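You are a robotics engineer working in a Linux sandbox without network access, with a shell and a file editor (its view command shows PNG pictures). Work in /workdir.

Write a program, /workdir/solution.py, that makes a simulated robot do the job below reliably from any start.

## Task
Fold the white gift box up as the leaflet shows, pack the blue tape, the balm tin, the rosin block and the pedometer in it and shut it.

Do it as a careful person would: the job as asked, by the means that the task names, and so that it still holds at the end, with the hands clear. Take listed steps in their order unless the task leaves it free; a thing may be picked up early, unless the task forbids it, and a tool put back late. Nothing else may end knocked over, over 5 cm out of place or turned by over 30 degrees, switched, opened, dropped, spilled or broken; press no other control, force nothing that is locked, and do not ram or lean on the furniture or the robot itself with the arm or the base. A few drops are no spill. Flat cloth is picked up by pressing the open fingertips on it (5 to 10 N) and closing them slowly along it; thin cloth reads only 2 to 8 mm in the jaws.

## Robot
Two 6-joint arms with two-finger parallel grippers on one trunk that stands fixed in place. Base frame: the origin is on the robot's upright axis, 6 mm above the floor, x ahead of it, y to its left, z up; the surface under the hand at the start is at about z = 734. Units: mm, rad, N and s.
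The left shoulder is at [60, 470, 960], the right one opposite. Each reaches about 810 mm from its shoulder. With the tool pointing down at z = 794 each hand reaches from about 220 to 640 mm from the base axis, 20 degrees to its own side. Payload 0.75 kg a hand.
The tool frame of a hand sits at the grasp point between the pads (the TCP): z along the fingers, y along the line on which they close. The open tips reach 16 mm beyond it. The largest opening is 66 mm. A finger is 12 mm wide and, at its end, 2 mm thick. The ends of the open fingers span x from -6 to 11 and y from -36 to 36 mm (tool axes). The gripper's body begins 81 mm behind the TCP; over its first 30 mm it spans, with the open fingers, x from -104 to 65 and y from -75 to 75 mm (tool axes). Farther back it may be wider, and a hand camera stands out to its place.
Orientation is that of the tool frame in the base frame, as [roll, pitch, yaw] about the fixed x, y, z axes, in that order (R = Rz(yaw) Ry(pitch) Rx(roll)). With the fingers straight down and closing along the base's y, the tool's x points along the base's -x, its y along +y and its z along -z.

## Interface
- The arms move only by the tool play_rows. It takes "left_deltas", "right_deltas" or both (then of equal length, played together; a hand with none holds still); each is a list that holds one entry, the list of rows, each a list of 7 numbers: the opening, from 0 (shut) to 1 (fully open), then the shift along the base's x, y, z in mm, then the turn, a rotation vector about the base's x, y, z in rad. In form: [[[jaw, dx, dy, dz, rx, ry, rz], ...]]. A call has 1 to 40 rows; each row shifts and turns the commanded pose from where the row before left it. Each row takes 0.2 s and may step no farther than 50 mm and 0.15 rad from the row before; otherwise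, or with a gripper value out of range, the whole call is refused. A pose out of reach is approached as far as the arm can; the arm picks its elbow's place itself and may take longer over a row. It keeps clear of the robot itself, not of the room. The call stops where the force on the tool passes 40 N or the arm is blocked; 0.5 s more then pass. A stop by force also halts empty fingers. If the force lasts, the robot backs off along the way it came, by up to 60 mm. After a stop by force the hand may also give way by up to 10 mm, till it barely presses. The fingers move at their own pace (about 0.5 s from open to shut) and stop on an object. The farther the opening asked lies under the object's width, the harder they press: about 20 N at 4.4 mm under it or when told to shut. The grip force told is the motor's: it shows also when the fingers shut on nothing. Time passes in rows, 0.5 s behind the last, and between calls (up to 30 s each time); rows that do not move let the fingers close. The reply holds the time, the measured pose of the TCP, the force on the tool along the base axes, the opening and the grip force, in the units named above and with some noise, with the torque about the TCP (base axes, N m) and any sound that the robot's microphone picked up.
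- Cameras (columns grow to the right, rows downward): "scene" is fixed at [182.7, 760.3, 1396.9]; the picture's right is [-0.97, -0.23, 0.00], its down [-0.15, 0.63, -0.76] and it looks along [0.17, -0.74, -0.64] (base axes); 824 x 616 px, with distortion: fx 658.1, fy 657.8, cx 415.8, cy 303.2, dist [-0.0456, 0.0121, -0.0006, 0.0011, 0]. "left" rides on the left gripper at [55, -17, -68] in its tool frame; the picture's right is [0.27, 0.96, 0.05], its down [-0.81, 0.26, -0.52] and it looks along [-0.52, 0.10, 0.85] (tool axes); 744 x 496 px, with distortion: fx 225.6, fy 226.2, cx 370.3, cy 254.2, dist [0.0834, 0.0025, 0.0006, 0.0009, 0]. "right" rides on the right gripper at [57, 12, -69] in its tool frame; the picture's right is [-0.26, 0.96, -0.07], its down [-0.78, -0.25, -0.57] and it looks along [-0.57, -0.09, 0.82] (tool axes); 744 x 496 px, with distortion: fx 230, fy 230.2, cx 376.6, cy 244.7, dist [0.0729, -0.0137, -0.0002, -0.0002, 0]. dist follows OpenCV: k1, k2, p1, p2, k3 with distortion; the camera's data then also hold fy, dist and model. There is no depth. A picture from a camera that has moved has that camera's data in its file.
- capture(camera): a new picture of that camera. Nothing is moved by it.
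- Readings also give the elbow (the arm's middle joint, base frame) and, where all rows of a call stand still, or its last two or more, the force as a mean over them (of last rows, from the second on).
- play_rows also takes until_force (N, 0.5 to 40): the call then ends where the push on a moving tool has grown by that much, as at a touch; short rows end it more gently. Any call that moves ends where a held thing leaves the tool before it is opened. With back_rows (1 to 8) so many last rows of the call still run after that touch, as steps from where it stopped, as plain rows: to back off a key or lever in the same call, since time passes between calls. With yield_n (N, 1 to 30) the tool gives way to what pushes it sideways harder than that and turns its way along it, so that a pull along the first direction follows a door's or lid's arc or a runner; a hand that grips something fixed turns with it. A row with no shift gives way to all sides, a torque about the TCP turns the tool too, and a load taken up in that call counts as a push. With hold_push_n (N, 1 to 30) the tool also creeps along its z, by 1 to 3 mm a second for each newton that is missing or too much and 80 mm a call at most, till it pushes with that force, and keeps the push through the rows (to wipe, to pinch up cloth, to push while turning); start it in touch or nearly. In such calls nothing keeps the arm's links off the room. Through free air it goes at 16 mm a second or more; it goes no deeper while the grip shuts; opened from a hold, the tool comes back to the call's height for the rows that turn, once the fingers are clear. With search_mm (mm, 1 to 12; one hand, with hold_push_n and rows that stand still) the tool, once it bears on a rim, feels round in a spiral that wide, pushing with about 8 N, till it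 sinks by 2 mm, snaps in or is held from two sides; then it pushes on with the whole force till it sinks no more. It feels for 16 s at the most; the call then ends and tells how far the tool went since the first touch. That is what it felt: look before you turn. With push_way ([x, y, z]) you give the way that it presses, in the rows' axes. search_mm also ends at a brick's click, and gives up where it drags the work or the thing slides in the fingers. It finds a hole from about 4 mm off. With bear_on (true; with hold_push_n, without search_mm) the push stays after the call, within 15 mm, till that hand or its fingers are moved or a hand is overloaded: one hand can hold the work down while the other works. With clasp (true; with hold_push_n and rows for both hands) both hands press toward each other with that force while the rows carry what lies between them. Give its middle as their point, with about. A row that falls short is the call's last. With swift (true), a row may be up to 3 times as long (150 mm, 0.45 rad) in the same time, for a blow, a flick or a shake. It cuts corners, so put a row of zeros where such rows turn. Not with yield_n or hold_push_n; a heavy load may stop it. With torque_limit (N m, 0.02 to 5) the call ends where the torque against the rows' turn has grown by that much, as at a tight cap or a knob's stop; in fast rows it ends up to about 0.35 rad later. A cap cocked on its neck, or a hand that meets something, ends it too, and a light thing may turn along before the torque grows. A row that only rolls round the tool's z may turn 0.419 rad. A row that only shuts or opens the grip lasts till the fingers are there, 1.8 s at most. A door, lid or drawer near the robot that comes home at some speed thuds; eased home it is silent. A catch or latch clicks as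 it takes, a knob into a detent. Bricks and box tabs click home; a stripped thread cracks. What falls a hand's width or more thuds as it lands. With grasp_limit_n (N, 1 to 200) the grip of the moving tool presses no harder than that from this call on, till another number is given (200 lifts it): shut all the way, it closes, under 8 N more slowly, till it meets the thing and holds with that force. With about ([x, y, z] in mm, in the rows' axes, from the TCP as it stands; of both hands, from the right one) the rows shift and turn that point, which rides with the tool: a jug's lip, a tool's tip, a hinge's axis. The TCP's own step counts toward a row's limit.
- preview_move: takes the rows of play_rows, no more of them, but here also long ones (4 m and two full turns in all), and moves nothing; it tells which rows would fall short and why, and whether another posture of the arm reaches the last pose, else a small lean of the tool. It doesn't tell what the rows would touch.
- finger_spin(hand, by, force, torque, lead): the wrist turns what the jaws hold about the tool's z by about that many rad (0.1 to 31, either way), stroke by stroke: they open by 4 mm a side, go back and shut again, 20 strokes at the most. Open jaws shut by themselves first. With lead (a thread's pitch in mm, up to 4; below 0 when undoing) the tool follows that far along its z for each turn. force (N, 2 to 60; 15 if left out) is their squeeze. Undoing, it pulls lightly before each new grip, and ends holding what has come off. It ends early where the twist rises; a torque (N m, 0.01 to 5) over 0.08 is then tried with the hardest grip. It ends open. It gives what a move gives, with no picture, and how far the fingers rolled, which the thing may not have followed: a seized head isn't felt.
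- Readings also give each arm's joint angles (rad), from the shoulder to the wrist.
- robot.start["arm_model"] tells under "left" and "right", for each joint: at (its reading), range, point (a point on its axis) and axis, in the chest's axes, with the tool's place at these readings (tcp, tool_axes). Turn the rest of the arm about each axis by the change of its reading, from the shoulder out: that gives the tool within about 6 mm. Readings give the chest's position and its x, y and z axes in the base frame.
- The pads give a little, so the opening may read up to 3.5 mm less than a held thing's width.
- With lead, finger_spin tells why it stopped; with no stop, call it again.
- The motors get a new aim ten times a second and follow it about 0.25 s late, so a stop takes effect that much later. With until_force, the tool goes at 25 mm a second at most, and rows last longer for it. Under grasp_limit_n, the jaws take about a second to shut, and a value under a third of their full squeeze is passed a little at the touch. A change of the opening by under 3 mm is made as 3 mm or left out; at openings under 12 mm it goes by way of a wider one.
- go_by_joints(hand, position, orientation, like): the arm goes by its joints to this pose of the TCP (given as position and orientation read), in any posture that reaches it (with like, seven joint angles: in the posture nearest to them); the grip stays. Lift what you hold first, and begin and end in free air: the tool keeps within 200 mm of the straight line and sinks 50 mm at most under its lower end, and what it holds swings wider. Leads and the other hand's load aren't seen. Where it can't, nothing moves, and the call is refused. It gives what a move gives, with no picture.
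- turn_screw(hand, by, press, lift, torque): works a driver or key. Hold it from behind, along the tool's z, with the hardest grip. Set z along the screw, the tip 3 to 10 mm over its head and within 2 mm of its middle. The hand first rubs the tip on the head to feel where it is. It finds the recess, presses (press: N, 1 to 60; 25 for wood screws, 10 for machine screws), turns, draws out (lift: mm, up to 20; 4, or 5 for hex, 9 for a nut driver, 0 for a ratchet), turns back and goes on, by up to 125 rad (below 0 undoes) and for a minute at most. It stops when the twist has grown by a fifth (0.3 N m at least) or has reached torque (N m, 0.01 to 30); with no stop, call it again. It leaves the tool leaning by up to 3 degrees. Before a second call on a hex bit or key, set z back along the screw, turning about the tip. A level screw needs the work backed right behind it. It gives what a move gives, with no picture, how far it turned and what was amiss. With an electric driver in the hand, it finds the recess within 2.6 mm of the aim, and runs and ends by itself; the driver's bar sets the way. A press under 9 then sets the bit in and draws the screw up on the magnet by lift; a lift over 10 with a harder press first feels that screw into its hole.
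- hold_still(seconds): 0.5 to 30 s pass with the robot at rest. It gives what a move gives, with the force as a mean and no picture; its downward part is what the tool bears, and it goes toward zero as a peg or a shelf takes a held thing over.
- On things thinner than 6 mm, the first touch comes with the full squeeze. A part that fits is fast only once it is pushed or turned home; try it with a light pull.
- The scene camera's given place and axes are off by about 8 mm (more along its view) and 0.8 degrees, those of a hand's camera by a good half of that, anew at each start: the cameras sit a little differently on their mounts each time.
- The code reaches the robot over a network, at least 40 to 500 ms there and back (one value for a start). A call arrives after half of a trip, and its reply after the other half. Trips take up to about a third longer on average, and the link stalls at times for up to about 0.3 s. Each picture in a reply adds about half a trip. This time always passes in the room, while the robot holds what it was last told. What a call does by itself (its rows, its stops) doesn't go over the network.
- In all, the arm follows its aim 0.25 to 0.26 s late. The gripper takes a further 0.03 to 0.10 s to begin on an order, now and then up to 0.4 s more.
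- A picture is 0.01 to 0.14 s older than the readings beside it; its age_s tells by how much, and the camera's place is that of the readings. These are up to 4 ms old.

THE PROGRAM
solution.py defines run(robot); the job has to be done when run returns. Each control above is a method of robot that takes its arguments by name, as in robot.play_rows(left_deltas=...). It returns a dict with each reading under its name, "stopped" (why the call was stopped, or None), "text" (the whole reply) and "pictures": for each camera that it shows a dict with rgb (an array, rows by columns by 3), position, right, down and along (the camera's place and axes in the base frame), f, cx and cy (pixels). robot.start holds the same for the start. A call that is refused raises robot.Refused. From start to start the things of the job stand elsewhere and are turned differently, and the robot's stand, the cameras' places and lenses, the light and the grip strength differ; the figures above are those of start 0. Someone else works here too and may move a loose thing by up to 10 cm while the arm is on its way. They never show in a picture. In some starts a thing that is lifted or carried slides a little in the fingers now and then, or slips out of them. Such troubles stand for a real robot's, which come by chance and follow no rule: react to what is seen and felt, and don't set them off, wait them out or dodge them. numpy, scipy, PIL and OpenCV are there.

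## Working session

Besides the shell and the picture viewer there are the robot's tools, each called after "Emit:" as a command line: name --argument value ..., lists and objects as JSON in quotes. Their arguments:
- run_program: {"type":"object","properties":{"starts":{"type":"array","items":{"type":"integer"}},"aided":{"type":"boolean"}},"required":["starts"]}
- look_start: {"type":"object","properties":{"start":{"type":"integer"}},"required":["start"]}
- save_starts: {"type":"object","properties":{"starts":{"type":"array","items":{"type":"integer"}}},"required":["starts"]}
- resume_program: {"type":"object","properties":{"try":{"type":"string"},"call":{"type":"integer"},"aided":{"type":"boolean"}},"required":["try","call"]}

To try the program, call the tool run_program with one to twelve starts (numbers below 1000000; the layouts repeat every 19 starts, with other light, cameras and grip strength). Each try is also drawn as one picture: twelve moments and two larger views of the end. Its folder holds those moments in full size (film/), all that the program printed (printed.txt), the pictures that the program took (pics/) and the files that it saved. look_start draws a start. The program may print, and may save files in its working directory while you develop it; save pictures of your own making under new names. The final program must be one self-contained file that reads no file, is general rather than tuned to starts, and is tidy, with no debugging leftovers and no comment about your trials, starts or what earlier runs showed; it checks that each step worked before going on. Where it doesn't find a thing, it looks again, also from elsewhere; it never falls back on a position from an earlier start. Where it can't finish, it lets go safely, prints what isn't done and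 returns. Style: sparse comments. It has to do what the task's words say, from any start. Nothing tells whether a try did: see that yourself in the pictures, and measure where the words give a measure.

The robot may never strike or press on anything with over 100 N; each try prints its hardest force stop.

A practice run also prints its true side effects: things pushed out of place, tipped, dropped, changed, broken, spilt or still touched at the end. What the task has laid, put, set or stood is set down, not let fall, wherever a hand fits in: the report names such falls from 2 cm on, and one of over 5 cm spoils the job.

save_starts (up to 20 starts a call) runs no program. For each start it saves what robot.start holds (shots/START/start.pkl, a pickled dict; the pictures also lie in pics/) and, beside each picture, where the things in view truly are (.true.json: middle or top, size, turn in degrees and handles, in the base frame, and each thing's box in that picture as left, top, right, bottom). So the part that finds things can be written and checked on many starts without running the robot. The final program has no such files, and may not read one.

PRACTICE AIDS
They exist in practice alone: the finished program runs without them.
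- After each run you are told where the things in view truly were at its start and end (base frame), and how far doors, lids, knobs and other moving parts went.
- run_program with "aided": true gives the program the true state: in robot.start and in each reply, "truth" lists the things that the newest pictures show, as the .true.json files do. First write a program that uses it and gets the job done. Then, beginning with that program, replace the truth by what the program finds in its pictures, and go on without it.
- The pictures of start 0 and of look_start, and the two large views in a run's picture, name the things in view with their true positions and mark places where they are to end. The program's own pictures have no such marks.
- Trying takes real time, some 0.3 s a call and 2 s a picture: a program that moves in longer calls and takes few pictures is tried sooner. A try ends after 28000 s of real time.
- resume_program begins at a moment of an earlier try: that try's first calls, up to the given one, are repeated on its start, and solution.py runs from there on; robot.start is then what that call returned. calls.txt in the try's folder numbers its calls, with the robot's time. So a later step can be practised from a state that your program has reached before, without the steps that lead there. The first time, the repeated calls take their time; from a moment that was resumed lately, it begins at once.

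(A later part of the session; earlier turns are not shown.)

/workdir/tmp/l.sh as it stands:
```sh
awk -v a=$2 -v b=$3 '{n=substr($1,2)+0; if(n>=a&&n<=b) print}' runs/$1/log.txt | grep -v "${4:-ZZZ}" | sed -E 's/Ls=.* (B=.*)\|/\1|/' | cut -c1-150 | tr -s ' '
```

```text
truly, parts that move: white gift box left side turns from 90 (shut) to 0 (open) degrees: 0 at the start, 0 to 146.5 on the way, 90.5 at the end; white gift box left back ear turns from 90 (shut) to 0 (open) degrees: 0 at the start, -27.9 to 147.5 on the way, 89.5 at the end; white gift box left front ear turns from 90 (shut) to 0 (open) degrees: -0 at the start, -27.9 to 137.1 on the way, 89.6 at the end; white gift box inner wall turns from 90 (shut) to 0 (open) degrees: 0 at the start, 0 to 111.5 on the way, 99.3 at the end; white gift box back wall turns from 90 (shut) to 0 (open) degrees: -0 at the start, -2.1 to 90.5 on the way, 87.5 at the end; white gift box front wall turns from 90 (shut) to 0 (open) degrees: -0 at the start, -0 to 90.5 on the way, 89.5 at the end; white gift box wall top turns from 90 (shut) to 0 (open) degrees: -0 at the start, -0.1 to 97.1 on the way, 79.7 at the end; white gift box left lid wing turns from 90 (shut) to 0 (open) degrees: 0 at the start, 0 to 151 on the way, 89.6 at the end
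[382,90,8 c3.1] [382,90,8 c2.9] holds start [385,109,11 c0.3] holds start fold fold fold [365,113,4 c0.4] holds fold strai strai start roll [430,25,6 c3.1] pinch fold fold [427,13,9 c2.2] raise(2.3) [390,45,23 c1.1] pinch bend bend bend trans trans trans trans [406,53,12 c0.6] pinch closi DONE

start 224: the program ran to its end; ended at 2239 s after 907 calls; force stops 0; side effects: none; picture: runs/097_start224/film.png
truly, at the start (base frame, mm): white gift box middle [439.0, 281.0, 749.0], turned -27.0 degrees; blue tape middle [409.0, -143.0, 762.0], turned 143.0 degrees; white gift box inside top [440.0, 283.0, 751.0], turned -27.0 degrees; balm tin middle [515.0, -146.0, 762.0], turned 24.0 degrees; rosin block middle [456.0, -60.0, 762.0], turned 109.0 degrees; pedometer middle [532.0, -62.0, 761.0], turned 20.0 degrees; white gift box front wall middle [389.0, 182.0, 749.0], turned to -0.0 degrees (shut 90.0, open 0.0); white gift box wall top middle [377.0, 158.0, 749.0], turned to -0.0 degrees (shut 90.0, open 0.0); white gift box left front ear middle [294.0, 229.0, 749.0], turned to -0.0 degrees (shut 90.0, open 0.0); white gift box inner wall middle [365.0, 134.0, 749.0], turned to 0.0 degrees (shut 90.0, open 0.0); gift goods tray middle [473.0, -99.0, 753.0], turned -11.0 degrees; white gift box left side middle [345.0, 329.0, 749.0], turned to 0.0 degrees (shut 90.0, open 0.0); white gift box right front ear middle [483.0, 133.0, 749.0], turned to -0.0 degrees (shut 90.0, open 0.0); white gift box right side middle [534.0, 234.0, 749.0], turned to 0.0 degrees (shut 90.0, open 0.0); white gift box back wall middle [489.0, 380.0, 749.0], turned to -0.0 degrees (shut 90.0, open 0.0); white gift box left back ear middle [395.0, 427.0,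 749.0], turned to 0.0 degrees (shut 90.0, open 0.0)
truly, at the end (base frame, mm): white gift box inside top [419.0, 121.0, 751.0], turned 19.0 degrees; white gift box back wall middle [390.0, 202.0, 773.0], turned to 87.7 degrees (shut 90.0, open 0.0); white gift box right back ear middle [443.0, 217.0, 773.0], turned to 89.4 degrees (shut 90.0, open 0.0); white gift box lid middle [417.0, 126.0, 794.0], turned to 94.6 degrees (shut 90.0, open 0.0); white gift box left lid wing middle [345.0, 98.0, 775.0], turned to 87.8 degrees (shut 90.0, open 0.0); white gift box left side middle [342.0, 93.0, 773.0], turned to 89.7 degrees (shut 90.0, open 0.0); white gift box right lid wing middle [491.0, 150.0, 775.0], turned to 87.8 degrees (shut 90.0, open 0.0); white gift box right side middle [496.0, 147.0, 773.0], turned to 89.6 degrees (shut 90.0, open 0.0); white gift box wall top middle [447.0, 41.0, 798.0], turned to 79.5 degrees (shut 90.0, open 0.0); gift goods tray middle [481.0, -107.0, 753.0], turned -11.0 degrees; white gift box lid flap middle [444.0, 49.0, 771.0], turned to 85.1 degrees (shut 90.0, open 0.0); white gift box inner wall middle [446.0, 45.0, 775.0], turned to 99.5 degrees (shut 90.0, open 0.0); white gift box front wall middle [448.0, 38.0, 773.0], turned to 89.5 degrees (shut 90.0, open 0.0); white gift box right front ear middle [496.0, 58.0, 774.0], turned to 89.6 degrees (shut 90.0, open 0.0)
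truly, parts that move: white gift box front wall turns from 90 (shut) to 0 (open) degrees: -0 at the start, -0 to 90.5 on the way, 89.5 at the end; white gift box wall top turns from 90 (shut) to 0 (open) degrees: -0 at the start, -0.1 to 97 on the way, 79.5 at the end; white gift box left front ear turns from 90 (shut) to 0 (open) degrees: -0 at the start, -27.9 to 145.1 on the way, 89.6 at the end; white gift box inner wall turns from 90 (shut) to 0 (open) degrees: 0 at the start, 0 to 112 on the way, 99.5 at the end; white gift box left side turns from 90 (shut) to 0 (open) degrees: 0 at the start, -0.1 to 146.5 on the way, 89.7 at the end; white gift box right front ear turns from 90 (shut) to 0 (open) degrees: -0 at the start, -27.2 to 148.7 on the way, 89.6 at the end; white gift box right side turns from 90 (shut) to 0 (open) degrees: 0 at the start, 0 to 145.9 on the way, 89.6 at the end; white gift box back wall turns from 90 (shut) to 0 (open) degrees: -0 at the start, -2 to 90.5 on the way, 87.7 at the end
[382,120,8 c37.6] [382,90,8 c2.2] pinch holds(17.3) holds holds holds start start start !#259 the box has moved! start [394,118,11 c0.6] holds fold fold fold [390,115,3 c0.4] holds fold strai strai start roll [440,45,9 c3.1] pinch fold fold [440,32,11 c2.1] raise(2.1) [390,35,23 c1.1] pinch bend bend bend trans trans trans trans [415,128,22 c0.6] pinch pinch closi closi DONE

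start 225: the program ran to its end; ended at 2163 s after 724 calls; force stops 0; side effects: none; picture: runs/097_start225/film.png
truly, at the start (base frame, mm): white gift box middle [373.0, 19.0, 740.0], turned -16.0 degrees; blue tape middle [407.0, -366.0, 753.0], turned -71.0 degrees; white gift box inside top [373.0, 21.0, 742.0], turned -16.0 degrees; balm tin middle [418.0, -294.0, 753.0], turned -102.0 degrees; rosin block middle [310.0, -330.0, 753.0], turned -42.0 degrees; pedometer middle [323.0, -406.0, 752.0], turned -145.0 degrees; gift goods tray middle [369.0, -348.0, 744.0], turned 104.0 degrees; white gift box left front ear middle [241.0, -61.0, 740.0], turned to -0.0 degrees (shut 90.0, open 0.0); white gift box left side middle [271.0, 48.0, 740.0], turned to 0.0 degrees (shut 90.0, open 0.0); white gift box front wall middle [343.0, -88.0, 740.0], turned to -0.0 degrees (shut 90.0, open 0.0); white gift box wall top middle [335.0, -114.0, 740.0], turned to -0.0 degrees (shut 90.0, open 0.0); white gift box inner wall middle [328.0, -140.0, 740.0], turned to 0.0 degrees (shut 90.0, open 0.0); white gift box left back ear middle [301.0, 154.0, 740.0], turned to 0.0 degrees (shut 90.0, open 0.0); white gift box right front ear middle [444.0, -118.0, 740.0], turned to -0.0 degrees (shut 90.0, open 0.0); white gift box back wall middle [403.0, 126.0, 740.0], turned to -0.0 degrees (shut 90.0, open 0.0); white gift box right side middle [475.0, -10.0, 740.0], turned to 0.0 degrees (shut 90.0, open 0.0)
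truly, at the end (base frame, mm): white gift box middle [407.0, 24.0, 740.0], turned 13.0 degrees; white gift box inside top [407.0, 26.0, 742.0], turned 13.0 degrees; gift goods tray middle [369.0, -348.0, 744.0], turned 104.0 degrees; white gift box back wall middle [388.0, 109.0, 765.0], turned to 88.9 degrees (shut 90.0, open 0.0); white gift box right back ear middle [443.0, 117.0, 765.0], turned to 89.5 degrees (shut 90.0, open 0.0); white gift box wall top middle [425.0, -57.0, 789.0], turned to 79.2 degrees (shut 90.0, open 0.0); white gift box left front ear middle [374.0, -69.0, 765.0], turned to 89.6 degrees (shut 90.0, open 0.0); white gift box front wall middle [426.0, -61.0, 765.0], turned to 89.5 degrees (shut 90.0, open 0.0); white gift box inner wall middle [425.0, -54.0, 766.0], turned to 99.8 degrees (shut 90.0, open 0.0); white gift box lid middle [406.0, 30.0, 785.0], turned to 93.4 degrees (shut 90.0, open 0.0); white gift box lid flap middle [424.0, -50.0, 762.0], turned to 86.6 degrees (shut 90.0, open 0.0); white gift box left lid wing middle [331.0, 11.0, 766.0], turned to 89.5 degrees (shut 90.0, open 0.0); white gift box right front ear middle [477.0, -46.0, 765.0], turned to 89.6 degrees (shut 90.0, open 0.0); white gift box right lid wing middle [482.0, 44.0, 766.0], turned to 88.1 degrees (shut 90.0, open 0.0); white gift box left side middle [328.0, 6.0, 765.0], turned to 89.6 degrees (shut 90.0, open 0.0); white gift box right side middle [487.0, 42.0, 765.0], turned to 89.5 degrees (shut 90.0, open 0.0)
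truly, parts that move: white gift box left front ear turns from 90 (shut) to 0 (open) degrees: -0 at the start, -29.3 to 148.1 on the way, 89.6 at the end; white gift box left side turns from 90 (shut) to 0 (open) degrees: 0 at the start, 0 to 147 on the way, 89.6 at the end; white gift box front wall turns from 90 (shut) to 0 (open) degrees: -0 at the start, -0 to 90.5 on the way, 89.5 at the end; white gift box wall top turns from 90 (shut) to 0 (open) degrees: -0 at the start, -0 to 97 on the way, 79.2 at the end; white gift box inner wall turns from 90 (shut) to 0 (open) degrees: 0 at the start, 0 to 111.1 on the way, 99.8 at the end; white gift box left back ear turns from 90 (shut) to 0 (open) degrees: 0 at the start, -29.2 to 146.1 on the way, 89.5 at the end; white gift box right front ear turns from 90 (shut) to 0 (open) degrees: -0 at the start, -22.8 to 146.1 on the way, 89.6 at the end; white gift box back wall turns from 90 (shut) to 0 (open) degrees: -0 at the start, -2 to 90.5 on the way, 88.9 at the end
[382,90,8 c2.4] [382,90,8 c2.4] holds start start [401,87,7 c0.7] holds fold fold fold fold strai strai start roll [430,35,6 c3.0] pinch fold fold [431,21,11 c2.2] raise(2.3) [390,45,23 c1.1] pinch bend bend bend trans trans trans trans [408,23,13 c0.5] pinch closi DONE

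start 226: the program ran to its end; ended at 1813 s after 707 calls; force stops 0; side effects: none; picture: runs/097_start226/film.png
truly, at the start (base frame, mm): white gift box middle [425.0, 159.0, 739.0], turned 5.0 degrees; blue tape middle [558.0, -292.0, 752.0], turned 94.0 degrees; white gift box inside top [425.0, 161.0, 741.0], turned 5.0 degrees; balm tin middle [476.0, -267.0, 752.0], turned -91.0 degrees; rosin block middle [479.0, -189.0, 752.0], turned -147.0 degrees; pedometer middle [555.0, -199.0, 751.0], turned -93.0 degrees; white gift box left side middle [320.0, 150.0, 739.0], turned to 0.0 degrees (shut 90.0, open 0.0); white gift box left front ear middle [329.0, 38.0, 739.0], turned to -0.0 degrees (shut 90.0, open 0.0); gift goods tray middle [511.0, -230.0, 743.0], turned -4.0 degrees; white gift box front wall middle [434.0, 49.0, 739.0], turned to -0.0 degrees (shut 90.0, open 0.0); white gift box wall top middle [437.0, 21.0, 739.0], turned to -0.0 degrees (shut 90.0, open 0.0); white gift box left back ear middle [311.0, 260.0, 739.0], turned to 0.0 degrees (shut 90.0, open 0.0); white gift box inner wall middle [439.0, -6.0, 739.0], turned to 0.0 degrees (shut 90.0, open 0.0); white gift box back wall middle [416.0, 269.0, 739.0], turned to -0.0 degrees (shut 90.0, open 0.0); white gift box right side middle [531.0, 168.0, 739.0], turned to 0.0 degrees (shut 90.0, open 0.0); white gift box right front ear middle [540.0, 56.0, 739.0], turned to -0.0 degrees (shut 90.0, open 0.0)
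truly, at the end (base frame, mm): white gift box inside top [410.0, 54.0, 741.0], turned 12.0 degrees; white gift box back wall middle [393.0, 138.0, 763.0], turned to 87.5 degrees (shut 90.0, open 0.0); white gift box right back ear middle [447.0, 145.0, 763.0], turned to 89.4 degrees (shut 90.0, open 0.0); white gift box lid middle [409.0, 59.0, 784.0], turned to 94.8 degrees (shut 90.0, open 0.0); gift goods tray middle [511.0, -230.0, 743.0], turned -4.0 degrees; white gift box left lid wing middle [334.0, 42.0, 765.0], turned to 88.5 degrees (shut 90.0, open 0.0); white gift box left side middle [330.0, 36.0, 763.0], turned to 89.6 degrees (shut 90.0, open 0.0); white gift box right lid wing middle [485.0, 72.0, 765.0], turned to 88.8 degrees (shut 90.0, open 0.0); white gift box wall top middle [427.0, -29.0, 788.0], turned to 79.7 degrees (shut 90.0, open 0.0); white gift box right side middle [491.0, 69.0, 763.0], turned to 89.6 degrees (shut 90.0, open 0.0); white gift box front wall middle [428.0, -33.0, 763.0], turned to 89.5 degrees (shut 90.0, open 0.0); white gift box inner wall middle [426.0, -26.0, 765.0], turned to 99.3 degrees (shut 90.0, open 0.0); white gift box right front ear middle [479.0, -19.0, 763.0], turned to 89.6 degrees (shut 90.0, open 0.0)
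truly, parts that move: white gift box left side turns from 90 (shut) to 0 (open) degrees: 0 at the start, 0 to 146.6 on the way, 89.6 at the end; white gift box left front ear turns from 90 (shut) to 0 (open) degrees: -0 at the start, -27.9 to 145.4 on the way, 89.6 at the end; white gift box front wall turns from 90 (shut) to 0 (open) degrees: -0 at the start, -0 to 90.5 on the way, 89.5 at the end; white gift box wall top turns from 90 (shut) to 0 (open) degrees: -0 at the start, -0.1 to 97.3 on the way, 79.7 at the end; white gift box left back ear turns from 90 (shut) to 0 (open) degrees: 0 at the start, -27.9 to 145.5 on the way, 89.4 at the end; white gift box inner wall turns from 90 (shut) to 0 (open) degrees: 0 at the start, 0 to 111.6 on the way, 99.3 at the end; white gift box back wall turns from 90 (shut) to 0 (open) degrees: -0 at the start, -2 to 90.5 on the way, 87.5 at the end; white gift box right side turns from 90 (shut) to 0 (open) degrees: 0 at the start, 0 to 145.3 on the way, 89.6 at the end
[382,90,11 c2.5] [382,80,11 c2.5] holds start start fold fold fold fold strai strai start roll [400,45,6 c3.4] pinch fold fold [400,38,12 c2.3] raise(2.3) [390,45,23 c0.8] pinch bend bend bend trans trans trans trans [405,56,12 c0.7] pinch closi DONE

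start 227: the program ran to its end; ended at 1956 s after 744 calls; force stops 0; side effects: none; picture: runs/097_start227/film.png
truly, at the start (base frame, mm): white gift box middle [476.0, 126.0, 734.0], turned -3.0 degrees; blue tape middle [496.0, -283.0, 746.0], turned -49.0 degrees; white gift box inside top [476.0, 128.0, 735.0], turned -3.0 degrees; balm tin middle [439.0, -265.0, 746.0], turned -167.0 degrees; rosin block middle [499.0, -139.0, 746.0], turned -109.0 degrees; pedometer middle [578.0, -207.0, 745.0], turned -117.0 degrees; gift goods tray middle [509.0, -223.0, 737.0], turned -27.0 degrees; white gift box left front ear middle [364.0, 20.0, 734.0], turned to -0.0 degrees (shut 90.0, open 0.0); white gift box left side middle [370.0, 132.0, 734.0], turned to 0.0 degrees (shut 90.0, open 0.0); white gift box front wall middle [470.0, 16.0, 734.0], turned to -0.0 degrees (shut 90.0, open 0.0); white gift box wall top middle [468.0, -12.0, 734.0], turned to -0.0 degrees (shut 90.0, open 0.0); white gift box inner wall middle [467.0, -39.0, 734.0], turned to 0.0 degrees (shut 90.0, open 0.0); white gift box left back ear middle [376.0, 242.0, 734.0], turned to 0.0 degrees (shut 90.0, open 0.0); white gift box back wall middle [482.0, 237.0, 734.0], turned to -0.0 degrees (shut 90.0, open 0.0); white gift box right front ear middle [575.0, 8.0, 734.0], turned to -0.0 degrees (shut 90.0, open 0.0); white gift box right side middle [581.0, 121.0, 734.0], turned to 0.0 degrees (shut 90.0, open 0.0)
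truly, at the end (base frame, mm): white gift box middle [415.0, 50.0, 734.0], turned 12.0 degrees; white gift box inside top [415.0, 51.0, 735.0], turned 12.0 degrees; white gift box back wall middle [397.0, 135.0, 758.0], turned to 88.2 degrees (shut 90.0, open 0.0); white gift box right back ear middle [451.0, 143.0, 758.0], turned to 89.5 degrees (shut 90.0, open 0.0); gift goods tray middle [510.0, -221.0, 737.0], turned -27.0 degrees; white gift box lid middle [414.0, 56.0, 778.0], turned to 94.1 degrees (shut 90.0, open 0.0); white gift box wall top middle [433.0, -32.0, 782.0], turned to 78.8 degrees (shut 90.0, open 0.0); white gift box left lid wing middle [339.0, 38.0, 760.0], turned to 89.4 degrees (shut 90.0, open 0.0); white gift box left side middle [336.0, 33.0, 758.0], turned to 90.1 degrees (shut 90.0, open 0.0); white gift box right lid wing middle [490.0, 70.0, 760.0], turned to 88.9 degrees (shut 90.0, open 0.0); white gift box front wall middle [433.0, -35.0, 758.0], turned to 89.5 degrees (shut 90.0, open 0.0); white gift box right side middle [495.0, 67.0, 758.0], turned to 89.6 degrees (shut 90.0, open 0.0); white gift box inner wall middle [432.0, -28.0, 759.0], turned to 100.2 degrees (shut 90.0, open 0.0); white gift box lid flap middle [431.0, -24.0, 755.0], turned to 85.8 degrees (shut 90.0, open 0.0); white gift box right front ear middle [484.0, -21.0, 758.0], turned to 89.6 degrees (shut 90.0, open 0.0)
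truly, parts that move: white gift box left front ear turns from 90 (shut) to 0 (open) degrees: -0 at the start, -47.2 to 144.7 on the way, 89.6 at the end; white gift box left side turns from 90 (shut) to 0 (open) degrees: 0 at the start, 0 to 151.4 on the way, 90.1 at the end; white gift box front wall turns from 90 (shut) to 0 (open) degrees: -0 at the start, -0 to 90.5 on the way, 89.5 at the end; white gift box wall top turns from 90 (shut) to 0 (open) degrees: -0 at the start, -0 to 96.6 on the way, 78.8 at the end; white gift box inner wall turns from 90 (shut) to 0 (open) degrees: 0 at the start, 0 to 110.5 on the way, 100.2 at the end; white gift box left back ear turns from 90 (shut) to 0 (open) degrees: 0 at the start, -47.2 to 148.3 on the way, 89.5 at the end; white gift box back wall turns from 90 (shut) to 0 (open) degrees: -0 at the start, -2 to 90.5 on the way, 88.2 at the end; white gift box right front ear turns from 90 (shut) to 0 (open) degrees: -0 at the start, -27.9 to 149.2 on the way, 89.6 at the end
[382,100,8 c3.1] [382,80,11 c2.8] holds start start [409,127,7 c0.9] holds fold fold fold [370,94,-1 c0.6] holds fold strai strai start roll [440,25,6 c3.2] pinch fold fold [439,10,9 c2.2] raise(2.2) [390,45,23 c0.9] pinch bend bend bend trans trans trans trans [407,51,12 c0.7] pinch closi DONE

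start 228: the program ran to its end; ended at 1866 s after 684 calls; force stops 0; side effects: none; picture: runs/097_start228/film.png
truly, at the start (base frame, mm): white gift box middle [390.0, 57.0, 743.0], turned -14.0 degrees; blue tape middle [272.0, -260.0, 756.0], turned 16.0 degrees; white gift box inside top [391.0, 58.0, 745.0], turned -14.0 degrees; balm tin middle [288.0, -204.0, 756.0], turned -5.0 degrees; rosin block middle [359.0, -218.0, 756.0], turned 115.0 degrees; pedometer middle [374.0, -292.0, 755.0], turned 23.0 degrees; white gift box left front ear middle [261.0, -28.0, 743.0], turned to -0.0 degrees (shut 90.0, open 0.0); white gift box front wall middle [364.0, -51.0, 743.0], turned to -0.0 degrees (shut 90.0, open 0.0); white gift box left side middle [288.0, 81.0, 743.0], turned to 0.0 degrees (shut 90.0, open 0.0); white gift box wall top middle [358.0, -78.0, 743.0], turned to -0.0 degrees (shut 90.0, open 0.0); white gift box inner wall middle [352.0, -104.0, 743.0], turned to 0.0 degrees (shut 90.0, open 0.0); white gift box right front ear middle [467.0, -77.0, 743.0], turned to -0.0 degrees (shut 90.0, open 0.0); white gift box left back ear middle [314.0, 188.0, 743.0], turned to 0.0 degrees (shut 90.0, open 0.0); white gift box right side middle [493.0, 32.0, 743.0], turned to 0.0 degrees (shut 90.0, open 0.0); white gift box back wall middle [416.0, 164.0, 743.0], turned to -0.0 degrees (shut 90.0, open 0.0); gift goods tray middle [313.0, -247.0, 747.0], turned -92.0 degrees
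truly, at the end (base frame, mm): white gift box inside top [409.0, 21.0, 745.0], turned 14.0 degrees; gift goods tray middle [313.0, -247.0, 747.0], turned -92.0 degrees; white gift box back wall middle [388.0, 104.0, 767.0], turned to 87.5 degrees (shut 90.0, open 0.0); white gift box right back ear middle [442.0, 113.0, 767.0], turned to 89.4 degrees (shut 90.0, open 0.0); white gift box wall top middle [430.0, -62.0, 792.0], turned to 78.8 degrees (shut 90.0, open 0.0); white gift box front wall middle [430.0, -65.0, 767.0], turned to 89.5 degrees (shut 90.0, open 0.0); white gift box inner wall middle [429.0, -58.0, 769.0], turned to 100.2 degrees (shut 90.0, open 0.0); white gift box lid flap middle [428.0, -54.0, 765.0], turned to 84.9 degrees (shut 90.0, open 0.0); white gift box lid middle [408.0, 26.0, 788.0], turned to 94.8 degrees (shut 90.0, open 0.0); white gift box right front ear middle [481.0, -49.0, 767.0], turned to 89.6 degrees (shut 90.0, open 0.0); white gift box left side middle [330.0, -1.0, 767.0], turned to 90.0 degrees (shut 90.0, open 0.0); white gift box left lid wing middle [333.0, 5.0, 769.0], turned to 88.3 degrees (shut 90.0, open 0.0); white gift box right lid wing middle [484.0, 42.0, 769.0], turned to 88.2 degrees (shut 90.0, open 0.0); white gift box right side middle [489.0, 39.0, 767.0], turned to 89.6 degrees (shut 90.0, open 0.0)
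truly, parts that move: white gift box left front ear turns from 90 (shut) to 0 (open) degrees: -0 at the start, -42 to 146.9 on the way, 89.6 at the end; white gift box front wall turns from 90 (shut) to 0 (open) degrees: -0 at the start, -0 to 90.5 on the way, 89.5 at the end; white gift box left side turns from 90 (shut) to 0 (open) degrees: 0 at the start, 0 to 150 on the way, 90 at the end; white gift box wall top turns from 90 (shut) to 0 (open) degrees: -0 at the start, -0.1 to 97 on the way, 78.8 at the end; white gift box inner wall turns from 90 (shut) to 0 (open) degrees: 0 at the start, 0 to 112 on the way, 100.2 at the end; white gift box right front ear turns from 90 (shut) to 0 (open) degrees: -0 at the start, -27.9 to 150.5 on the way, 89.6 at the end; white gift box left back ear turns from 90 (shut) to 0 (open) degrees: 0 at the start, -42 to 147.1 on the way, 89.4 at the end; white gift box right side turns from 90 (shut) to 0 (open) degrees: 0 at the start, 0 to 146.5 on the way, 89.6 at the end
[382,80,11 c2.5] [382,80,11 c2.5] holds start start fold(1.8) fold fold fold strai start roll [430,35,6 c3.0] pinch fold fold [430,19,9 c2.2] raise(2.2) [390,45,23 c1.2] pinch bend bend bend trans trans trans trans [404,16,13 c0.6] pinch closi DONE

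start 229: the program ran to its end; ended at 2228 s after 729 calls; force stops 1, the hardest at 40 N; side effects: none; picture: runs/097_start229/film.png
truly, at the start (base frame, mm): white gift box middle [350.0, 127.0, 750.0], turned -18.0 degrees; blue tape middle [276.0, -252.0, 763.0], turned 101.0 degrees; white gift box inside top [350.0, 129.0, 752.0], turned -18.0 degrees; balm tin middle [327.0, -346.0, 763.0], turned 119.0 degrees; rosin block middle [229.0, -326.0, 763.0], turned 129.0 degrees; pedometer middle [250.0, -395.0, 762.0], turned 13.0 degrees; white gift box wall top middle [307.0, -4.0, 750.0], turned to -0.0 degrees (shut 90.0, open 0.0); white gift box front wall middle [316.0, 22.0, 750.0], turned to -0.0 degrees (shut 90.0, open 0.0); white gift box inner wall middle [299.0, -30.0, 750.0], turned to 0.0 degrees (shut 90.0, open 0.0); white gift box right front ear middle [415.0, -12.0, 750.0], turned to -0.0 degrees (shut 90.0, open 0.0); white gift box right side middle [450.0, 95.0, 750.0], turned to 0.0 degrees (shut 90.0, open 0.0); white gift box left front ear middle [215.0, 53.0, 750.0], turned to -0.0 degrees (shut 90.0, open 0.0); gift goods tray middle [273.0, -331.0, 754.0], turned 131.0 degrees; white gift box left side middle [249.0, 160.0, 750.0], turned to 0.0 degrees (shut 90.0, open 0.0); white gift box back wall middle [384.0, 233.0, 750.0], turned to -0.0 degrees (shut 90.0, open 0.0); white gift box right back ear middle [484.0, 200.0, 750.0], turned to 0.0 degrees (shut 90.0, open 0.0)
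truly, at the end (base frame, mm): white gift box inside top [399.0, 4.0, 752.0], turned 12.0 degrees; gift goods tray middle [273.0, -331.0, 754.0], turned 131.0 degrees; white gift box wall top middle [417.0, -79.0, 799.0], turned to 79.2 degrees (shut 90.0, open 0.0); white gift box back wall middle [382.0, 88.0, 775.0], turned to 87.5 degrees (shut 90.0, open 0.0); white gift box right back ear middle [436.0, 95.0, 774.0], turned to 89.4 degrees (shut 90.0, open 0.0); white gift box front wall middle [418.0, -83.0, 775.0], turned to 89.5 degrees (shut 90.0, open 0.0); white gift box inner wall middle [416.0, -76.0, 776.0], turned to 99.8 degrees (shut 90.0, open 0.0); white gift box right front ear middle [468.0, -68.0, 775.0], turned to 89.6 degrees (shut 90.0, open 0.0); white gift box lid middle [398.0, 9.0, 795.0], turned to 94.8 degrees (shut 90.0, open 0.0); white gift box left side middle [320.0, -15.0, 775.0], turned to 90.5 degrees (shut 90.0, open 0.0); white gift box left lid wing middle [323.0, -9.0, 776.0], turned to 89.3 degrees (shut 90.0, open 0.0); white gift box right lid wing middle [475.0, 23.0, 776.0], turned to 88.7 degrees (shut 90.0, open 0.0); white gift box right side middle [480.0, 19.0, 775.0], turned to 89.7 degrees (shut 90.0, open 0.0)
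truly, parts that move: white gift box wall top turns from 90 (shut) to 0 (open) degrees: -0 at the start, -0.1 to 97.5 on the way, 79.2 at the end; white gift box front wall turns from 90 (shut) to 0 (open) degrees: -0 at the start, -0 to 90.5 on the way, 89.5 at the end; white gift box inner wall turns from 90 (shut) to 0 (open) degrees: 0 at the start, 0 to 111.8 on the way, 99.8 at the end; white gift box right front ear turns from 90 (shut) to 0 (open) degrees: -0 at the start, -27.2 to 149.2 on the way, 89.6 at the end; white gift box right side turns from 90 (shut) to 0 (open) degrees: 0 at the start, 0 to 145.9 on the way, 89.7 at the end; white gift box left front ear turns from 90 (shut) to 0 (open) degrees: -0 at the start, -33.6 to 145 on the way, 89.6 at the end; white gift box left side turns from 90 (shut) to 0 (open) degrees: 0 at the start, 0 to 147.9 on the way, 90.5 at the end; white gift box back wall turns from 90 (shut) to 0 (open) degrees: -0 at the start, -2 to 90.5 on the way, 87.5 at the end
[382,90,8 c2.2] [382,90,8 c2.2] holds start start fold(1.7) fold fold fold strai strai start roll [440,45,9 c3.0] pinch fold fold [441,32,9 c2.0] raise(2.0) !#441 a move was cut short (stopped in row 7 (right hand): the force on the tool ! [443,10,11 c2.1] raise(2.2) [410,25,11 c0.9] pinch bend bend bend trans trans !#613 the balm tin has moved! trans trans trans closi DONE

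start 230: the program ran to its end; ended at 2160 s after 836 calls; force stops 1, the hardest at 40 N; side effects: none; picture: runs/097_start230/film.png
truly, at the start (base frame, mm): white gift box middle [428.0, 101.0, 737.0], turned -5.0 degrees; blue tape middle [452.0, -277.0, 750.0], turned -48.0 degrees; white gift box inside top [428.0, 103.0, 739.0], turned -5.0 degrees; balm tin middle [427.0, -180.0, 750.0], turned -120.0 degrees; rosin block middle [375.0, -264.0, 750.0], turned 20.0 degrees; pedometer middle [502.0, -205.0, 749.0], turned 110.0 degrees; gift goods tray middle [439.0, -228.0, 741.0], turned -24.0 degrees; white gift box left side middle [323.0, 110.0, 737.0], turned to 0.0 degrees (shut 90.0, open 0.0); white gift box left front ear middle [314.0, -2.0, 737.0], turned to -0.0 degrees (shut 90.0, open 0.0); white gift box inner wall middle [414.0, -64.0, 737.0], turned to 0.0 degrees (shut 90.0, open 0.0); white gift box front wall middle [419.0, -9.0, 737.0], turned to -0.0 degrees (shut 90.0, open 0.0); white gift box wall top middle [417.0, -37.0, 737.0], turned to -0.0 degrees (shut 90.0, open 0.0); white gift box left back ear middle [332.0, 219.0, 737.0], turned to 0.0 degrees (shut 90.0, open 0.0); white gift box back wall middle [437.0, 212.0, 737.0], turned to -0.0 degrees (shut 90.0, open 0.0); white gift box right front ear middle [524.0, -20.0, 737.0], turned to -0.0 degrees (shut 90.0, open 0.0); white gift box right side middle [533.0, 93.0, 737.0], turned to 0.0 degrees (shut 90.0, open 0.0)
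truly, at the end (base frame, mm): white gift box inside top [419.0, 36.0, 739.0], turned 13.0 degrees; gift goods tray middle [439.0, -228.0, 741.0], turned -24.0 degrees; white gift box back wall middle [400.0, 120.0, 762.0], turned to 87.5 degrees (shut 90.0, open 0.0); white gift box right back ear middle [454.0, 128.0, 762.0], turned to 89.5 degrees (shut 90.0, open 0.0); white gift box wall top middle [438.0, -47.0, 786.0], turned to 76.9 degrees (shut 90.0, open 0.0); white gift box lid middle [418.0, 42.0, 782.0], turned to 94.8 degrees (shut 90.0, open 0.0); white gift box front wall middle [439.0, -50.0, 762.0], turned to 89.6 degrees (shut 90.0, open 0.0); white gift box inner wall middle [437.0, -43.0, 763.0], turned to 102.1 degrees (shut 90.0, open 0.0); white gift box left lid wing middle [343.0, 22.0, 763.0], turned to 88.7 degrees (shut 90.0, open 0.0); white gift box lid flap middle [436.0, -38.0, 759.0], turned to 84.9 degrees (shut 90.0, open 0.0); white gift box left side middle [340.0, 17.0, 762.0], turned to 89.6 degrees (shut 90.0, open 0.0); white gift box right lid wing middle [494.0, 57.0, 763.0], turned to 88.5 degrees (shut 90.0, open 0.0); white gift box right side middle [499.0, 53.0, 762.0], turned to 89.6 degrees (shut 90.0, open 0.0); white gift box right front ear middle [489.0, -35.0, 762.0], turned to 89.6 degrees (shut 90.0, open 0.0); gift box leaflet middle [694.0, 227.0, 869.0], turned -96.0 degrees
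truly, parts that move: white gift box left side turns from 90 (shut) to 0 (open) degrees: 0 at the start, 0 to 145.5 on the way, 89.6 at the end; white gift box left front ear turns from 90 (shut) to 0 (open) degrees: -0 at the start, -26.4 to 145.3 on the way, 89.6 at the end; white gift box inner wall turns from 90 (shut) to 0 (open) degrees: 0 at the start, 0 to 112 on the way, 102.1 at the end; white gift box front wall turns from 90 (shut) to 0 (open) degrees: -0 at the start, -0 to 90.6 on the way, 89.6 at the end; white gift box wall top turns from 90 (shut) to 0 (open) degrees: -0 at the start, -0.1 to 97.4 on the way, 76.9 at the end; white gift box left back ear turns from 90 (shut) to 0 (open) degrees: 0 at the start, -26.3 to 146.9 on the way, 89.4 at the end; white gift box back wall turns from 90 (shut) to 0 (open) degrees: -0 at the start, -2.1 to 90.5 on the way, 87.5 at the end; white gift box right front ear turns from 90 (shut) to 0 (open) degrees: -0 at the start, -27.9 to 145.6 on the way, 89.6 at the end
[382,100,8 c3.1] [382,80,11 c2.6] holds start start [376,114,7 c0.5] holds start fold(2.0) fold fold fold strai strai start roll !#409 a move was cut short (stopped in row 3 (left hand): the force on the tool p! roll roll [430,35,9 c3.9] pinch fold fold [429,21,11 c2.2] raise(2.2) [390,45,23 c1.1] pinch bend [396,17,22 c0.8] pinch bend bend trans trans trans trans [417,36,13 c0.8] pinch closi DONE

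start 231: the program ran to its end; ended at 2077 s after 739 calls; force stops 0; side effects: none; picture: runs/097_start231/film.png
truly, at the start (base frame, mm): white gift box middle [457.0, 99.0, 744.0], turned 6.0 degrees; blue tape middle [340.0, -245.0, 756.0], turned -157.0 degrees; white gift box inside top [456.0, 101.0, 745.0], turned 6.0 degrees; balm tin middle [411.0, -301.0, 756.0], turned 75.0 degrees; rosin block middle [397.0, -165.0, 756.0], turned -104.0 degrees; pedometer middle [458.0, -224.0, 755.0], turned 87.0 degrees; white gift box left side middle [351.0, 89.0, 744.0], turned to 0.0 degrees (shut 90.0, open 0.0); white gift box left front ear middle [363.0, -23.0, 744.0], turned to -0.0 degrees (shut 90.0, open 0.0); white gift box left back ear middle [340.0, 198.0, 744.0], turned to 0.0 degrees (shut 90.0, open 0.0); gift goods tray middle [405.0, -239.0, 747.0], turned -23.0 degrees; white gift box front wall middle [468.0, -11.0, 744.0], turned to -0.0 degrees (shut 90.0, open 0.0); white gift box back wall middle [445.0, 210.0, 744.0], turned to -0.0 degrees (shut 90.0, open 0.0); white gift box wall top middle [471.0, -38.0, 744.0], turned to -0.0 degrees (shut 90.0, open 0.0); white gift box inner wall middle [473.0, -65.0, 744.0], turned to 0.0 degrees (shut 90.0, open 0.0); white gift box right side middle [562.0, 110.0, 744.0], turned to 0.0 degrees (shut 90.0, open 0.0); white gift box left lid wing middle [339.0, 308.0, 744.0], turned to 0.0 degrees (shut 90.0, open 0.0)
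truly, at the end (base frame, mm): white gift box inside top [417.0, 25.0, 745.0], turned 15.0 degrees; gift goods tray middle [405.0, -239.0, 747.0], turned -23.0 degrees; white gift box back wall middle [395.0, 108.0, 768.0], turned to 87.5 degrees (shut 90.0, open 0.0); white gift box right back ear middle [449.0, 118.0, 768.0], turned to 89.7 degrees (shut 90.0, open 0.0); white gift box wall top middle [439.0, -57.0, 793.0], turned to 79.2 degrees (shut 90.0, open 0.0); white gift box front wall middle [440.0, -61.0, 768.0], turned to 89.5 degrees (shut 90.0, open 0.0); white gift box lid middle [416.0, 30.0, 789.0], turned to 94.8 degrees (shut 90.0, open 0.0); white gift box inner wall middle [438.0, -54.0, 770.0], turned to 99.8 degrees (shut 90.0, open 0.0); white gift box lid flap middle [437.0, -49.0, 766.0], turned to 84.9 degrees (shut 90.0, open 0.0); white gift box left lid wing middle [342.0, 8.0, 770.0], turned to 89.1 degrees (shut 90.0, open 0.0); white gift box left side middle [339.0, 2.0, 768.0], turned to 90.1 degrees (shut 90.0, open 0.0); white gift box right lid wing middle [491.0, 48.0, 770.0], turned to 88.3 degrees (shut 90.0, open 0.0); white gift box right front ear middle [490.0, -44.0, 768.0], turned to 89.6 degrees (shut 90.0, open 0.0); white gift box right side middle [497.0, 44.0, 768.0], turned to 89.7 degrees (shut 90.0, open 0.0)
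truly, parts that move: white gift box left side turns from 90 (shut) to 0 (open) degrees: 0 at the start, 0 to 146.7 on the way, 90.1 at the end; white gift box left front ear turns from 90 (shut) to 0 (open) degrees: -0 at the start, -27.9 to 143.9 on the way, 89.6 at the end; white gift box left back ear turns from 90 (shut) to 0 (open) degrees: 0 at the start, -27.9 to 148.8 on the way, 89.4 at the end; white gift box front wall turns from 90 (shut) to 0 (open) degrees: -0 at the start, -0 to 90.5 on the way, 89.5 at the end; white gift box back wall turns from 90 (shut) to 0 (open) degrees: -0 at the start, -2.1 to 90.5 on the way, 87.5 at the end; white gift box wall top turns from 90 (shut) to 0 (open) degrees: -0 at the start, -0.1 to 97.1 on the way, 79.2 at the end; white gift box inner wall turns from 90 (shut) to 0 (open) degrees: 0 at the start, 0 to 110.6 on the way, 99.8 at the end; white gift box right side turns from 90 (shut) to 0 (open) degrees: 0 at the start, 0 to 146.2 on the way, 89.7 at the end
[392,100,5 c3.1] [392,90,8 c2.8] holds start start [413,124,6 c0.8] holds fold fold fold [406,90,-2 c0.6] holds fold strai strai start roll [430,45,9 c2.9] pinch fold fold [419,35,11 c2.0] raise(2.1) [440,45,26 c2.4] pinch bend bend [429,32,16 c0.6] pinch bend trans trans trans trans closi DONE

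start 232: the program ran to its end; ended at 2035 s after 745 calls; force stops 0; side effects: none; picture: runs/097_start232/film.png
truly, at the start (base frame, mm): white gift box middle [361.0, 107.0, 737.0], turned 7.0 degrees; blue tape middle [298.0, -297.0, 749.0], turned 178.0 degrees; white gift box inside top [361.0, 109.0, 738.0], turned 7.0 degrees; balm tin middle [317.0, -191.0, 749.0], turned -71.0 degrees; rosin block middle [387.0, -213.0, 749.0], turned -107.0 degrees; pedometer middle [402.0, -285.0, 748.0], turned -56.0 degrees; white gift box front wall middle [375.0, -3.0, 737.0], turned to -0.0 degrees (shut 90.0, open 0.0); white gift box wall top middle [378.0, -30.0, 737.0], turned to -0.0 degrees (shut 90.0, open 0.0); white gift box inner wall middle [382.0, -57.0, 737.0], turned to 0.0 degrees (shut 90.0, open 0.0); white gift box left front ear middle [270.0, -18.0, 737.0], turned to -0.0 degrees (shut 90.0, open 0.0); white gift box right front ear middle [480.0, 9.0, 737.0], turned to -0.0 degrees (shut 90.0, open 0.0); white gift box left side middle [256.0, 94.0, 737.0], turned to 0.0 degrees (shut 90.0, open 0.0); white gift box right side middle [466.0, 120.0, 737.0], turned to 0.0 degrees (shut 90.0, open 0.0); white gift box back wall middle [347.0, 217.0, 737.0], turned to -0.0 degrees (shut 90.0, open 0.0); gift goods tray middle [357.0, -249.0, 740.0], turned -97.0 degrees; white gift box left back ear middle [242.0, 203.0, 737.0], turned to 0.0 degrees (shut 90.0, open 0.0)
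truly, at the end (base frame, mm): white gift box inside top [404.0, 18.0, 738.0], turned 13.0 degrees; gift goods tray middle [357.0, -249.0, 740.0], turned -97.0 degrees; white gift box back wall middle [384.0, 102.0, 761.0], turned to 87.5 degrees (shut 90.0, open 0.0); white gift box right back ear middle [439.0, 110.0, 761.0], turned to 89.5 degrees (shut 90.0, open 0.0); white gift box wall top middle [423.0, -65.0, 786.0], turned to 79.2 degrees (shut 90.0, open 0.0); white gift box front wall middle [424.0, -68.0, 761.0], turned to 89.5 degrees (shut 90.0, open 0.0); white gift box inner wall middle [422.0, -61.0, 763.0], turned to 99.8 degrees (shut 90.0, open 0.0); white gift box lid middle [402.0, 23.0, 782.0], turned to 94.8 degrees (shut 90.0, open 0.0); white gift box lid flap middle [421.0, -57.0, 759.0], turned to 84.9 degrees (shut 90.0, open 0.0); white gift box right front ear middle [474.0, -53.0, 761.0], turned to 89.6 degrees (shut 90.0, open 0.0); white gift box left lid wing middle [328.0, 3.0, 763.0], turned to 88.9 degrees (shut 90.0, open 0.0); white gift box right lid wing middle [478.0, 38.0, 763.0], turned to 88.8 degrees (shut 90.0, open 0.0); white gift box left side middle [324.0, -2.0, 761.0], turned to 89.6 degrees (shut 90.0, open 0.0); white gift box right side middle [484.0, 35.0, 761.0], turned to 89.6 degrees (shut 90.0, open 0.0); gift box leaflet middle [671.0, 163.0, 868.0], turned -107.0 degrees
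truly, parts that move: white gift box front wall turns from 90 (shut) to 0 (open) degrees: -0 at the start, -0 to 90.5 on the way, 89.5 at the end; white gift box wall top turns from 90 (shut) to 0 (open) degrees: -0 at the start, -0.1 to 97.2 on the way, 79.2 at the end; white gift box inner wall turns from 90 (shut) to 0 (open) degrees: 0 at the start, 0 to 111.9 on the way, 99.8 at the end; white gift box left front ear turns from 90 (shut) to 0 (open) degrees: -0 at the start, -44 to 147.4 on the way, 89.6 at the end; white gift box right front ear turns from 90 (shut) to 0 (open) degrees: -0 at the start, -25 to 148.5 on the way, 89.6 at the end; white gift box left side turns from 90 (shut) to 0 (open) degrees: 0 at the start, 0 to 150.5 on the way, 89.6 at the end; white gift box right side turns from 90 (shut) to 0 (open) degrees: 0 at the start, 0 to 145.1 on the way, 89.6 at the end; white gift box back wall turns from 90 (shut) to 0 (open) degrees: -0 at the start, -2 to 90.5 on the way, 87.5 at the end
[372,70,11 c4.1] [372,70,11 c4.1] holds [367,79,10 c0.7] holds start [372,76,9 c1.2] holds start [373,72,11 c2.0] fold(1.7) fold fold fold strai start roll [400,45,6 c3.4] pinch fold fold [402,47,9 c2.3] raise(2.4) [390,45,23 c0.9] pinch bend bend bend trans trans trans trans [406,23,13 c0.6] pinch closi DONE
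```

```bash
cd /workdir; sh tmp/l.sh 097_start230 396 470 "glance" | grep -v "^#[0-9]* l([^ ]*$" | cut -c1-130 | head -60
```

```text
#403 l(2,54,3.3)e(1,-0,0)w0F(-1,3,-17)24 r(-0,-197,32.0)e(0,-1,-2)w0F(-0,0,1)12
#404 l(2,54,3.3)e(1,-0,0)w0F(-1,3,-17)24 r(1,-196,33.7)e(1,-0,0)w0F(-2,-2,1)7
#405 l(3,55,3.3)e(2,1,0)w0F(-1,1,-18)26 r(-2,-101,85.4)e(-2,-24,78)w0F(-89,10,-140)14
#406 l(3,55,3.2)e(2,1,-0)w0F(-1,1,-18)26 r(-1,-75,11.0)e(-1,2,4)w31F(1,-1,-4)19
#407 l(3,55,4.9)e(2,1,2)w0F(-1,-5,-23)5 r(1,-82,11.2)e(1,-5,4)w9F(1,3,-6)6
#407 [ stopped in row 3 (left hand): the force on the tool passed its limit at 40 N (the readings are from after the stop); the co
#408 l(4,55,7.0)e(1,-0,2)w0F(-0,-2,-4)5 r(-1,-164,34.7)e(-1,31,-51)w0F(-73,-158,119)5
#409 l(4,55,7.0)e(1,-0,2)w0F(-0,-2,-4)4 r(-0,-198,81.6)e(-0,-2,-4)w0F(-1,-1,3)10
#409 >> !#409 a move was cut short (stopped in row 3 (left hand): the force on the tool p!
#409 trial > fold > stroke > perform > grip > play > send
#410 l(5,56,7.1)e(2,1,0)w0F(-0,-2,-1)9 r(-0,-198,81.6)e(-0,-2,-4)w0F(-1,-0,3)10
#411 l(5,58,70.3)e(-0,2,-3)w0F(-1,-2,3)10 r(-0,-198,81.6)e(-0,-2,-4)w0F(-1,-1,3)10
#413 r(-2,-199,76.2)e(-2,-1,-5)w0F(-1,-4,5)5
#414 r(-3,-201,78.1)e(-1,-2,-3)w0F(2,3,1)14
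#419 see (350,116,8) Ls=87 Rs=88 Lf=85 Rf=85 Lb=-12 Rb=-12 F=50 T=41 I=57 Lw=2 | err [ 4.3 -0.1] 0.5 Lf-11 Rf-11 T+6 I-7 q 426 193
#419 ===== roll_front cost 0.44 | r j1 0.14 room 66 [-90,(22,6)] | l j4 0.35 room 73 [(0,60),0,(20,-50)] | apart 20
#428 l(3,54,3.5)e(1,-1,0)w0F(-1,0,-18)22 r(-0,-98,50.1)e(0,-1,1)w66F(2,5,-3)13
#429 l(3,54,3.5)e(1,-1,0)w0F(-1,0,-18)22 r(-1,-97,50.0)e(0,-0,1)w66F(1,2,-2)11
#430 l(3,54,3.2)e(1,0,-0)w0F(-2,-3,-19)22 r(-2,-75,5.8)e(-2,2,-2)w31F(2,-1,-2)21
#431 l(3,56,3.2)e(2,2,-0)w0F(-2,-6,-21)26 r(0,-81,5.6)e(0,-4,-2)w9F(1,2,-2)13
#432 l(1,54,3.3)e(-1,-1,0)w0F(-1,-1,-18)20 r(-6,-84,5.9)e(-6,-0,0)w9F(6,-4,-7)33
#433 l(-2,52,3.7)e(-3,-2,0)w0F(-1,1,-17)19 r(-10,-85,5.7)e(-10,-1,-0)w8F(8,-4,-9)34
#434 l(-2,52,3.6)e(-3,-2,0)w0F(-0,2,-17)22 r(-10,-86,4.8)e(-10,-3,-1)w9F(9,-6,-7)13
#435 l(-2,52,3.6)e(-3,-2,0)w0F(-0,2,-17)21 r(-10,-85,4.7)e(-10,-2,-0)w8F(10,-3,-10)31
#436 l(-2,52,3.6)e(-3,-2,0)w0F(-0,2,-17)18 r(-10,-86,4.3)e(-10,-3,-0)w9F(9,-6,-8)17
#437 l(-2,52,3.6)e(-3,-2,0)w0F(-0,2,-17)20 r(-10,-85,4.5)e(-10,-2,0)w8F(9,-4,-10)31
#438 l(-2,52,3.6)e(-3,-2,0)w0F(-0,2,-17)20 r(-10,-86,4.4)e(-10,-3,-0)w9F(10,-5,-9)18
#439 l(-2,52,3.6)e(-3,-2,0)w0F(-0,2,-16)22 r(-10,-86,4.5)e(-10,-2,0)w8F(10,-4,-10)29
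#440 l(-2,52,3.5)e(-3,-2,0)w0F(-0,2,-17)21 r(-9,-86,4.1)e(-9,-3,-0)w9F(10,-5,-8)21
#441 l(-2,52,3.6)e(-3,-2,0)w0F(-0,2,-17)22 r(-9,-85,4.7)e(-9,-2,1)w8F(9,-4,-10)30
#442 l(-2,52,3.6)e(-3,-2,0)w0F(-0,2,-17)21 r(-10,-86,4.6)e(-10,-3,-0)w10F(9,-7,-7)19
#443 l(-2,52,3.6)e(-3,-2,0)w0F(-0,2,-17)22 r(-10,-86,4.7)e(-10,-2,0)w8F(9,-4,-10)29
#444 l(-2,52,3.6)e(-3,-2,0)w0F(-0,2,-17)24 r(-10,-86,4.7)e(-10,-3,-0)w10F(10,-6,-8)20
#445 l(-1,53,3.3)e(-2,-1,0)w0F(-1,1,-17)24 r(-7,-84,5.1)e(-7,-1,-4)w8F(4,0,0)18
#446 l(-1,53,3.3)e(-2,-1,0)w0F(-1,1,-17)23 r(-4,-85,5.7)e(-4,-2,-4)w30F(2,-0,2)10
#447 l(-1,53,3.3)e(-2,-1,0)w0F(-1,1,-17)23 r(-1,-84,74.1)e(-1,-0,-3)w30F(0,-1,2)8
#454 see (344,119,8) Ls=89 Rs=89 Lf=90 Rf=90 Lb=-12 Rb=-12 F=90 T=73 I=106 Lw=2 | err [4.2 0.5] 0.5 Lf-3 Rf-4 T+9 I-9 q 418 142 43
#454 ===== roll_front cost 0.45 | r j1 0.13 room 66 [-90,(22,6)] | l j4 0.34 room 73 [(0,60),0,(20,-50)] | apart 20
#462 l(3,54,3.2)e(1,-0,-0)w0F(-1,6,-16)27 r(-0,-74,62.8)e(1,2,-0)w66F(-1,-4,2)14
#463 l(3,54,3.2)e(1,-0,-0)w0F(-1,6,-16)28 r(0,-74,62.7)e(1,1,-0)w66F(-1,-2,2)18
#464 l(3,54,3.2)e(1,-0,-0)w0F(-1,6,-16)28 r(-0,-75,62.8)e(1,0,-0)w66F(-1,-0,1)19
#465 l(3,55,3.2)e(1,0,-0)w0F(-1,5,-16)27 r(-3,-78,6.0)e(-3,-1,-1)w33F(3,-2,-1)22
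#466 l(4,56,3.2)e(2,1,-0)w0F(-1,4,-17)27 r(-1,-83,5.8)e(-1,-6,-2)w9F(2,1,-2)19
#467 l(2,54,3.4)e(-0,-1,0)w0F(-1,7,-15)20 r(-6,-85,6.2)e(-6,-2,0)w9F(5,-5,-6)36
#468 l(1,53,3.6)e(-1,-2,0)w0F(-0,7,-15)19 r(-9,-85,6.1)e(-9,-2,-0)w8F(8,-4,-9)35
#469 l(1,53,3.6)e(-1,-2,0)w0F(-0,7,-15)20 r(-9,-86,5.4)e(-9,-3,-1)w9F(9,-6,-7)10
#470 l(1,53,3.6)e(-1,-2,0)w0F(-0,7,-15)20 r(-9,-85,5.6)e(-9,-2,0)w8F(8,-5,-9)32
```

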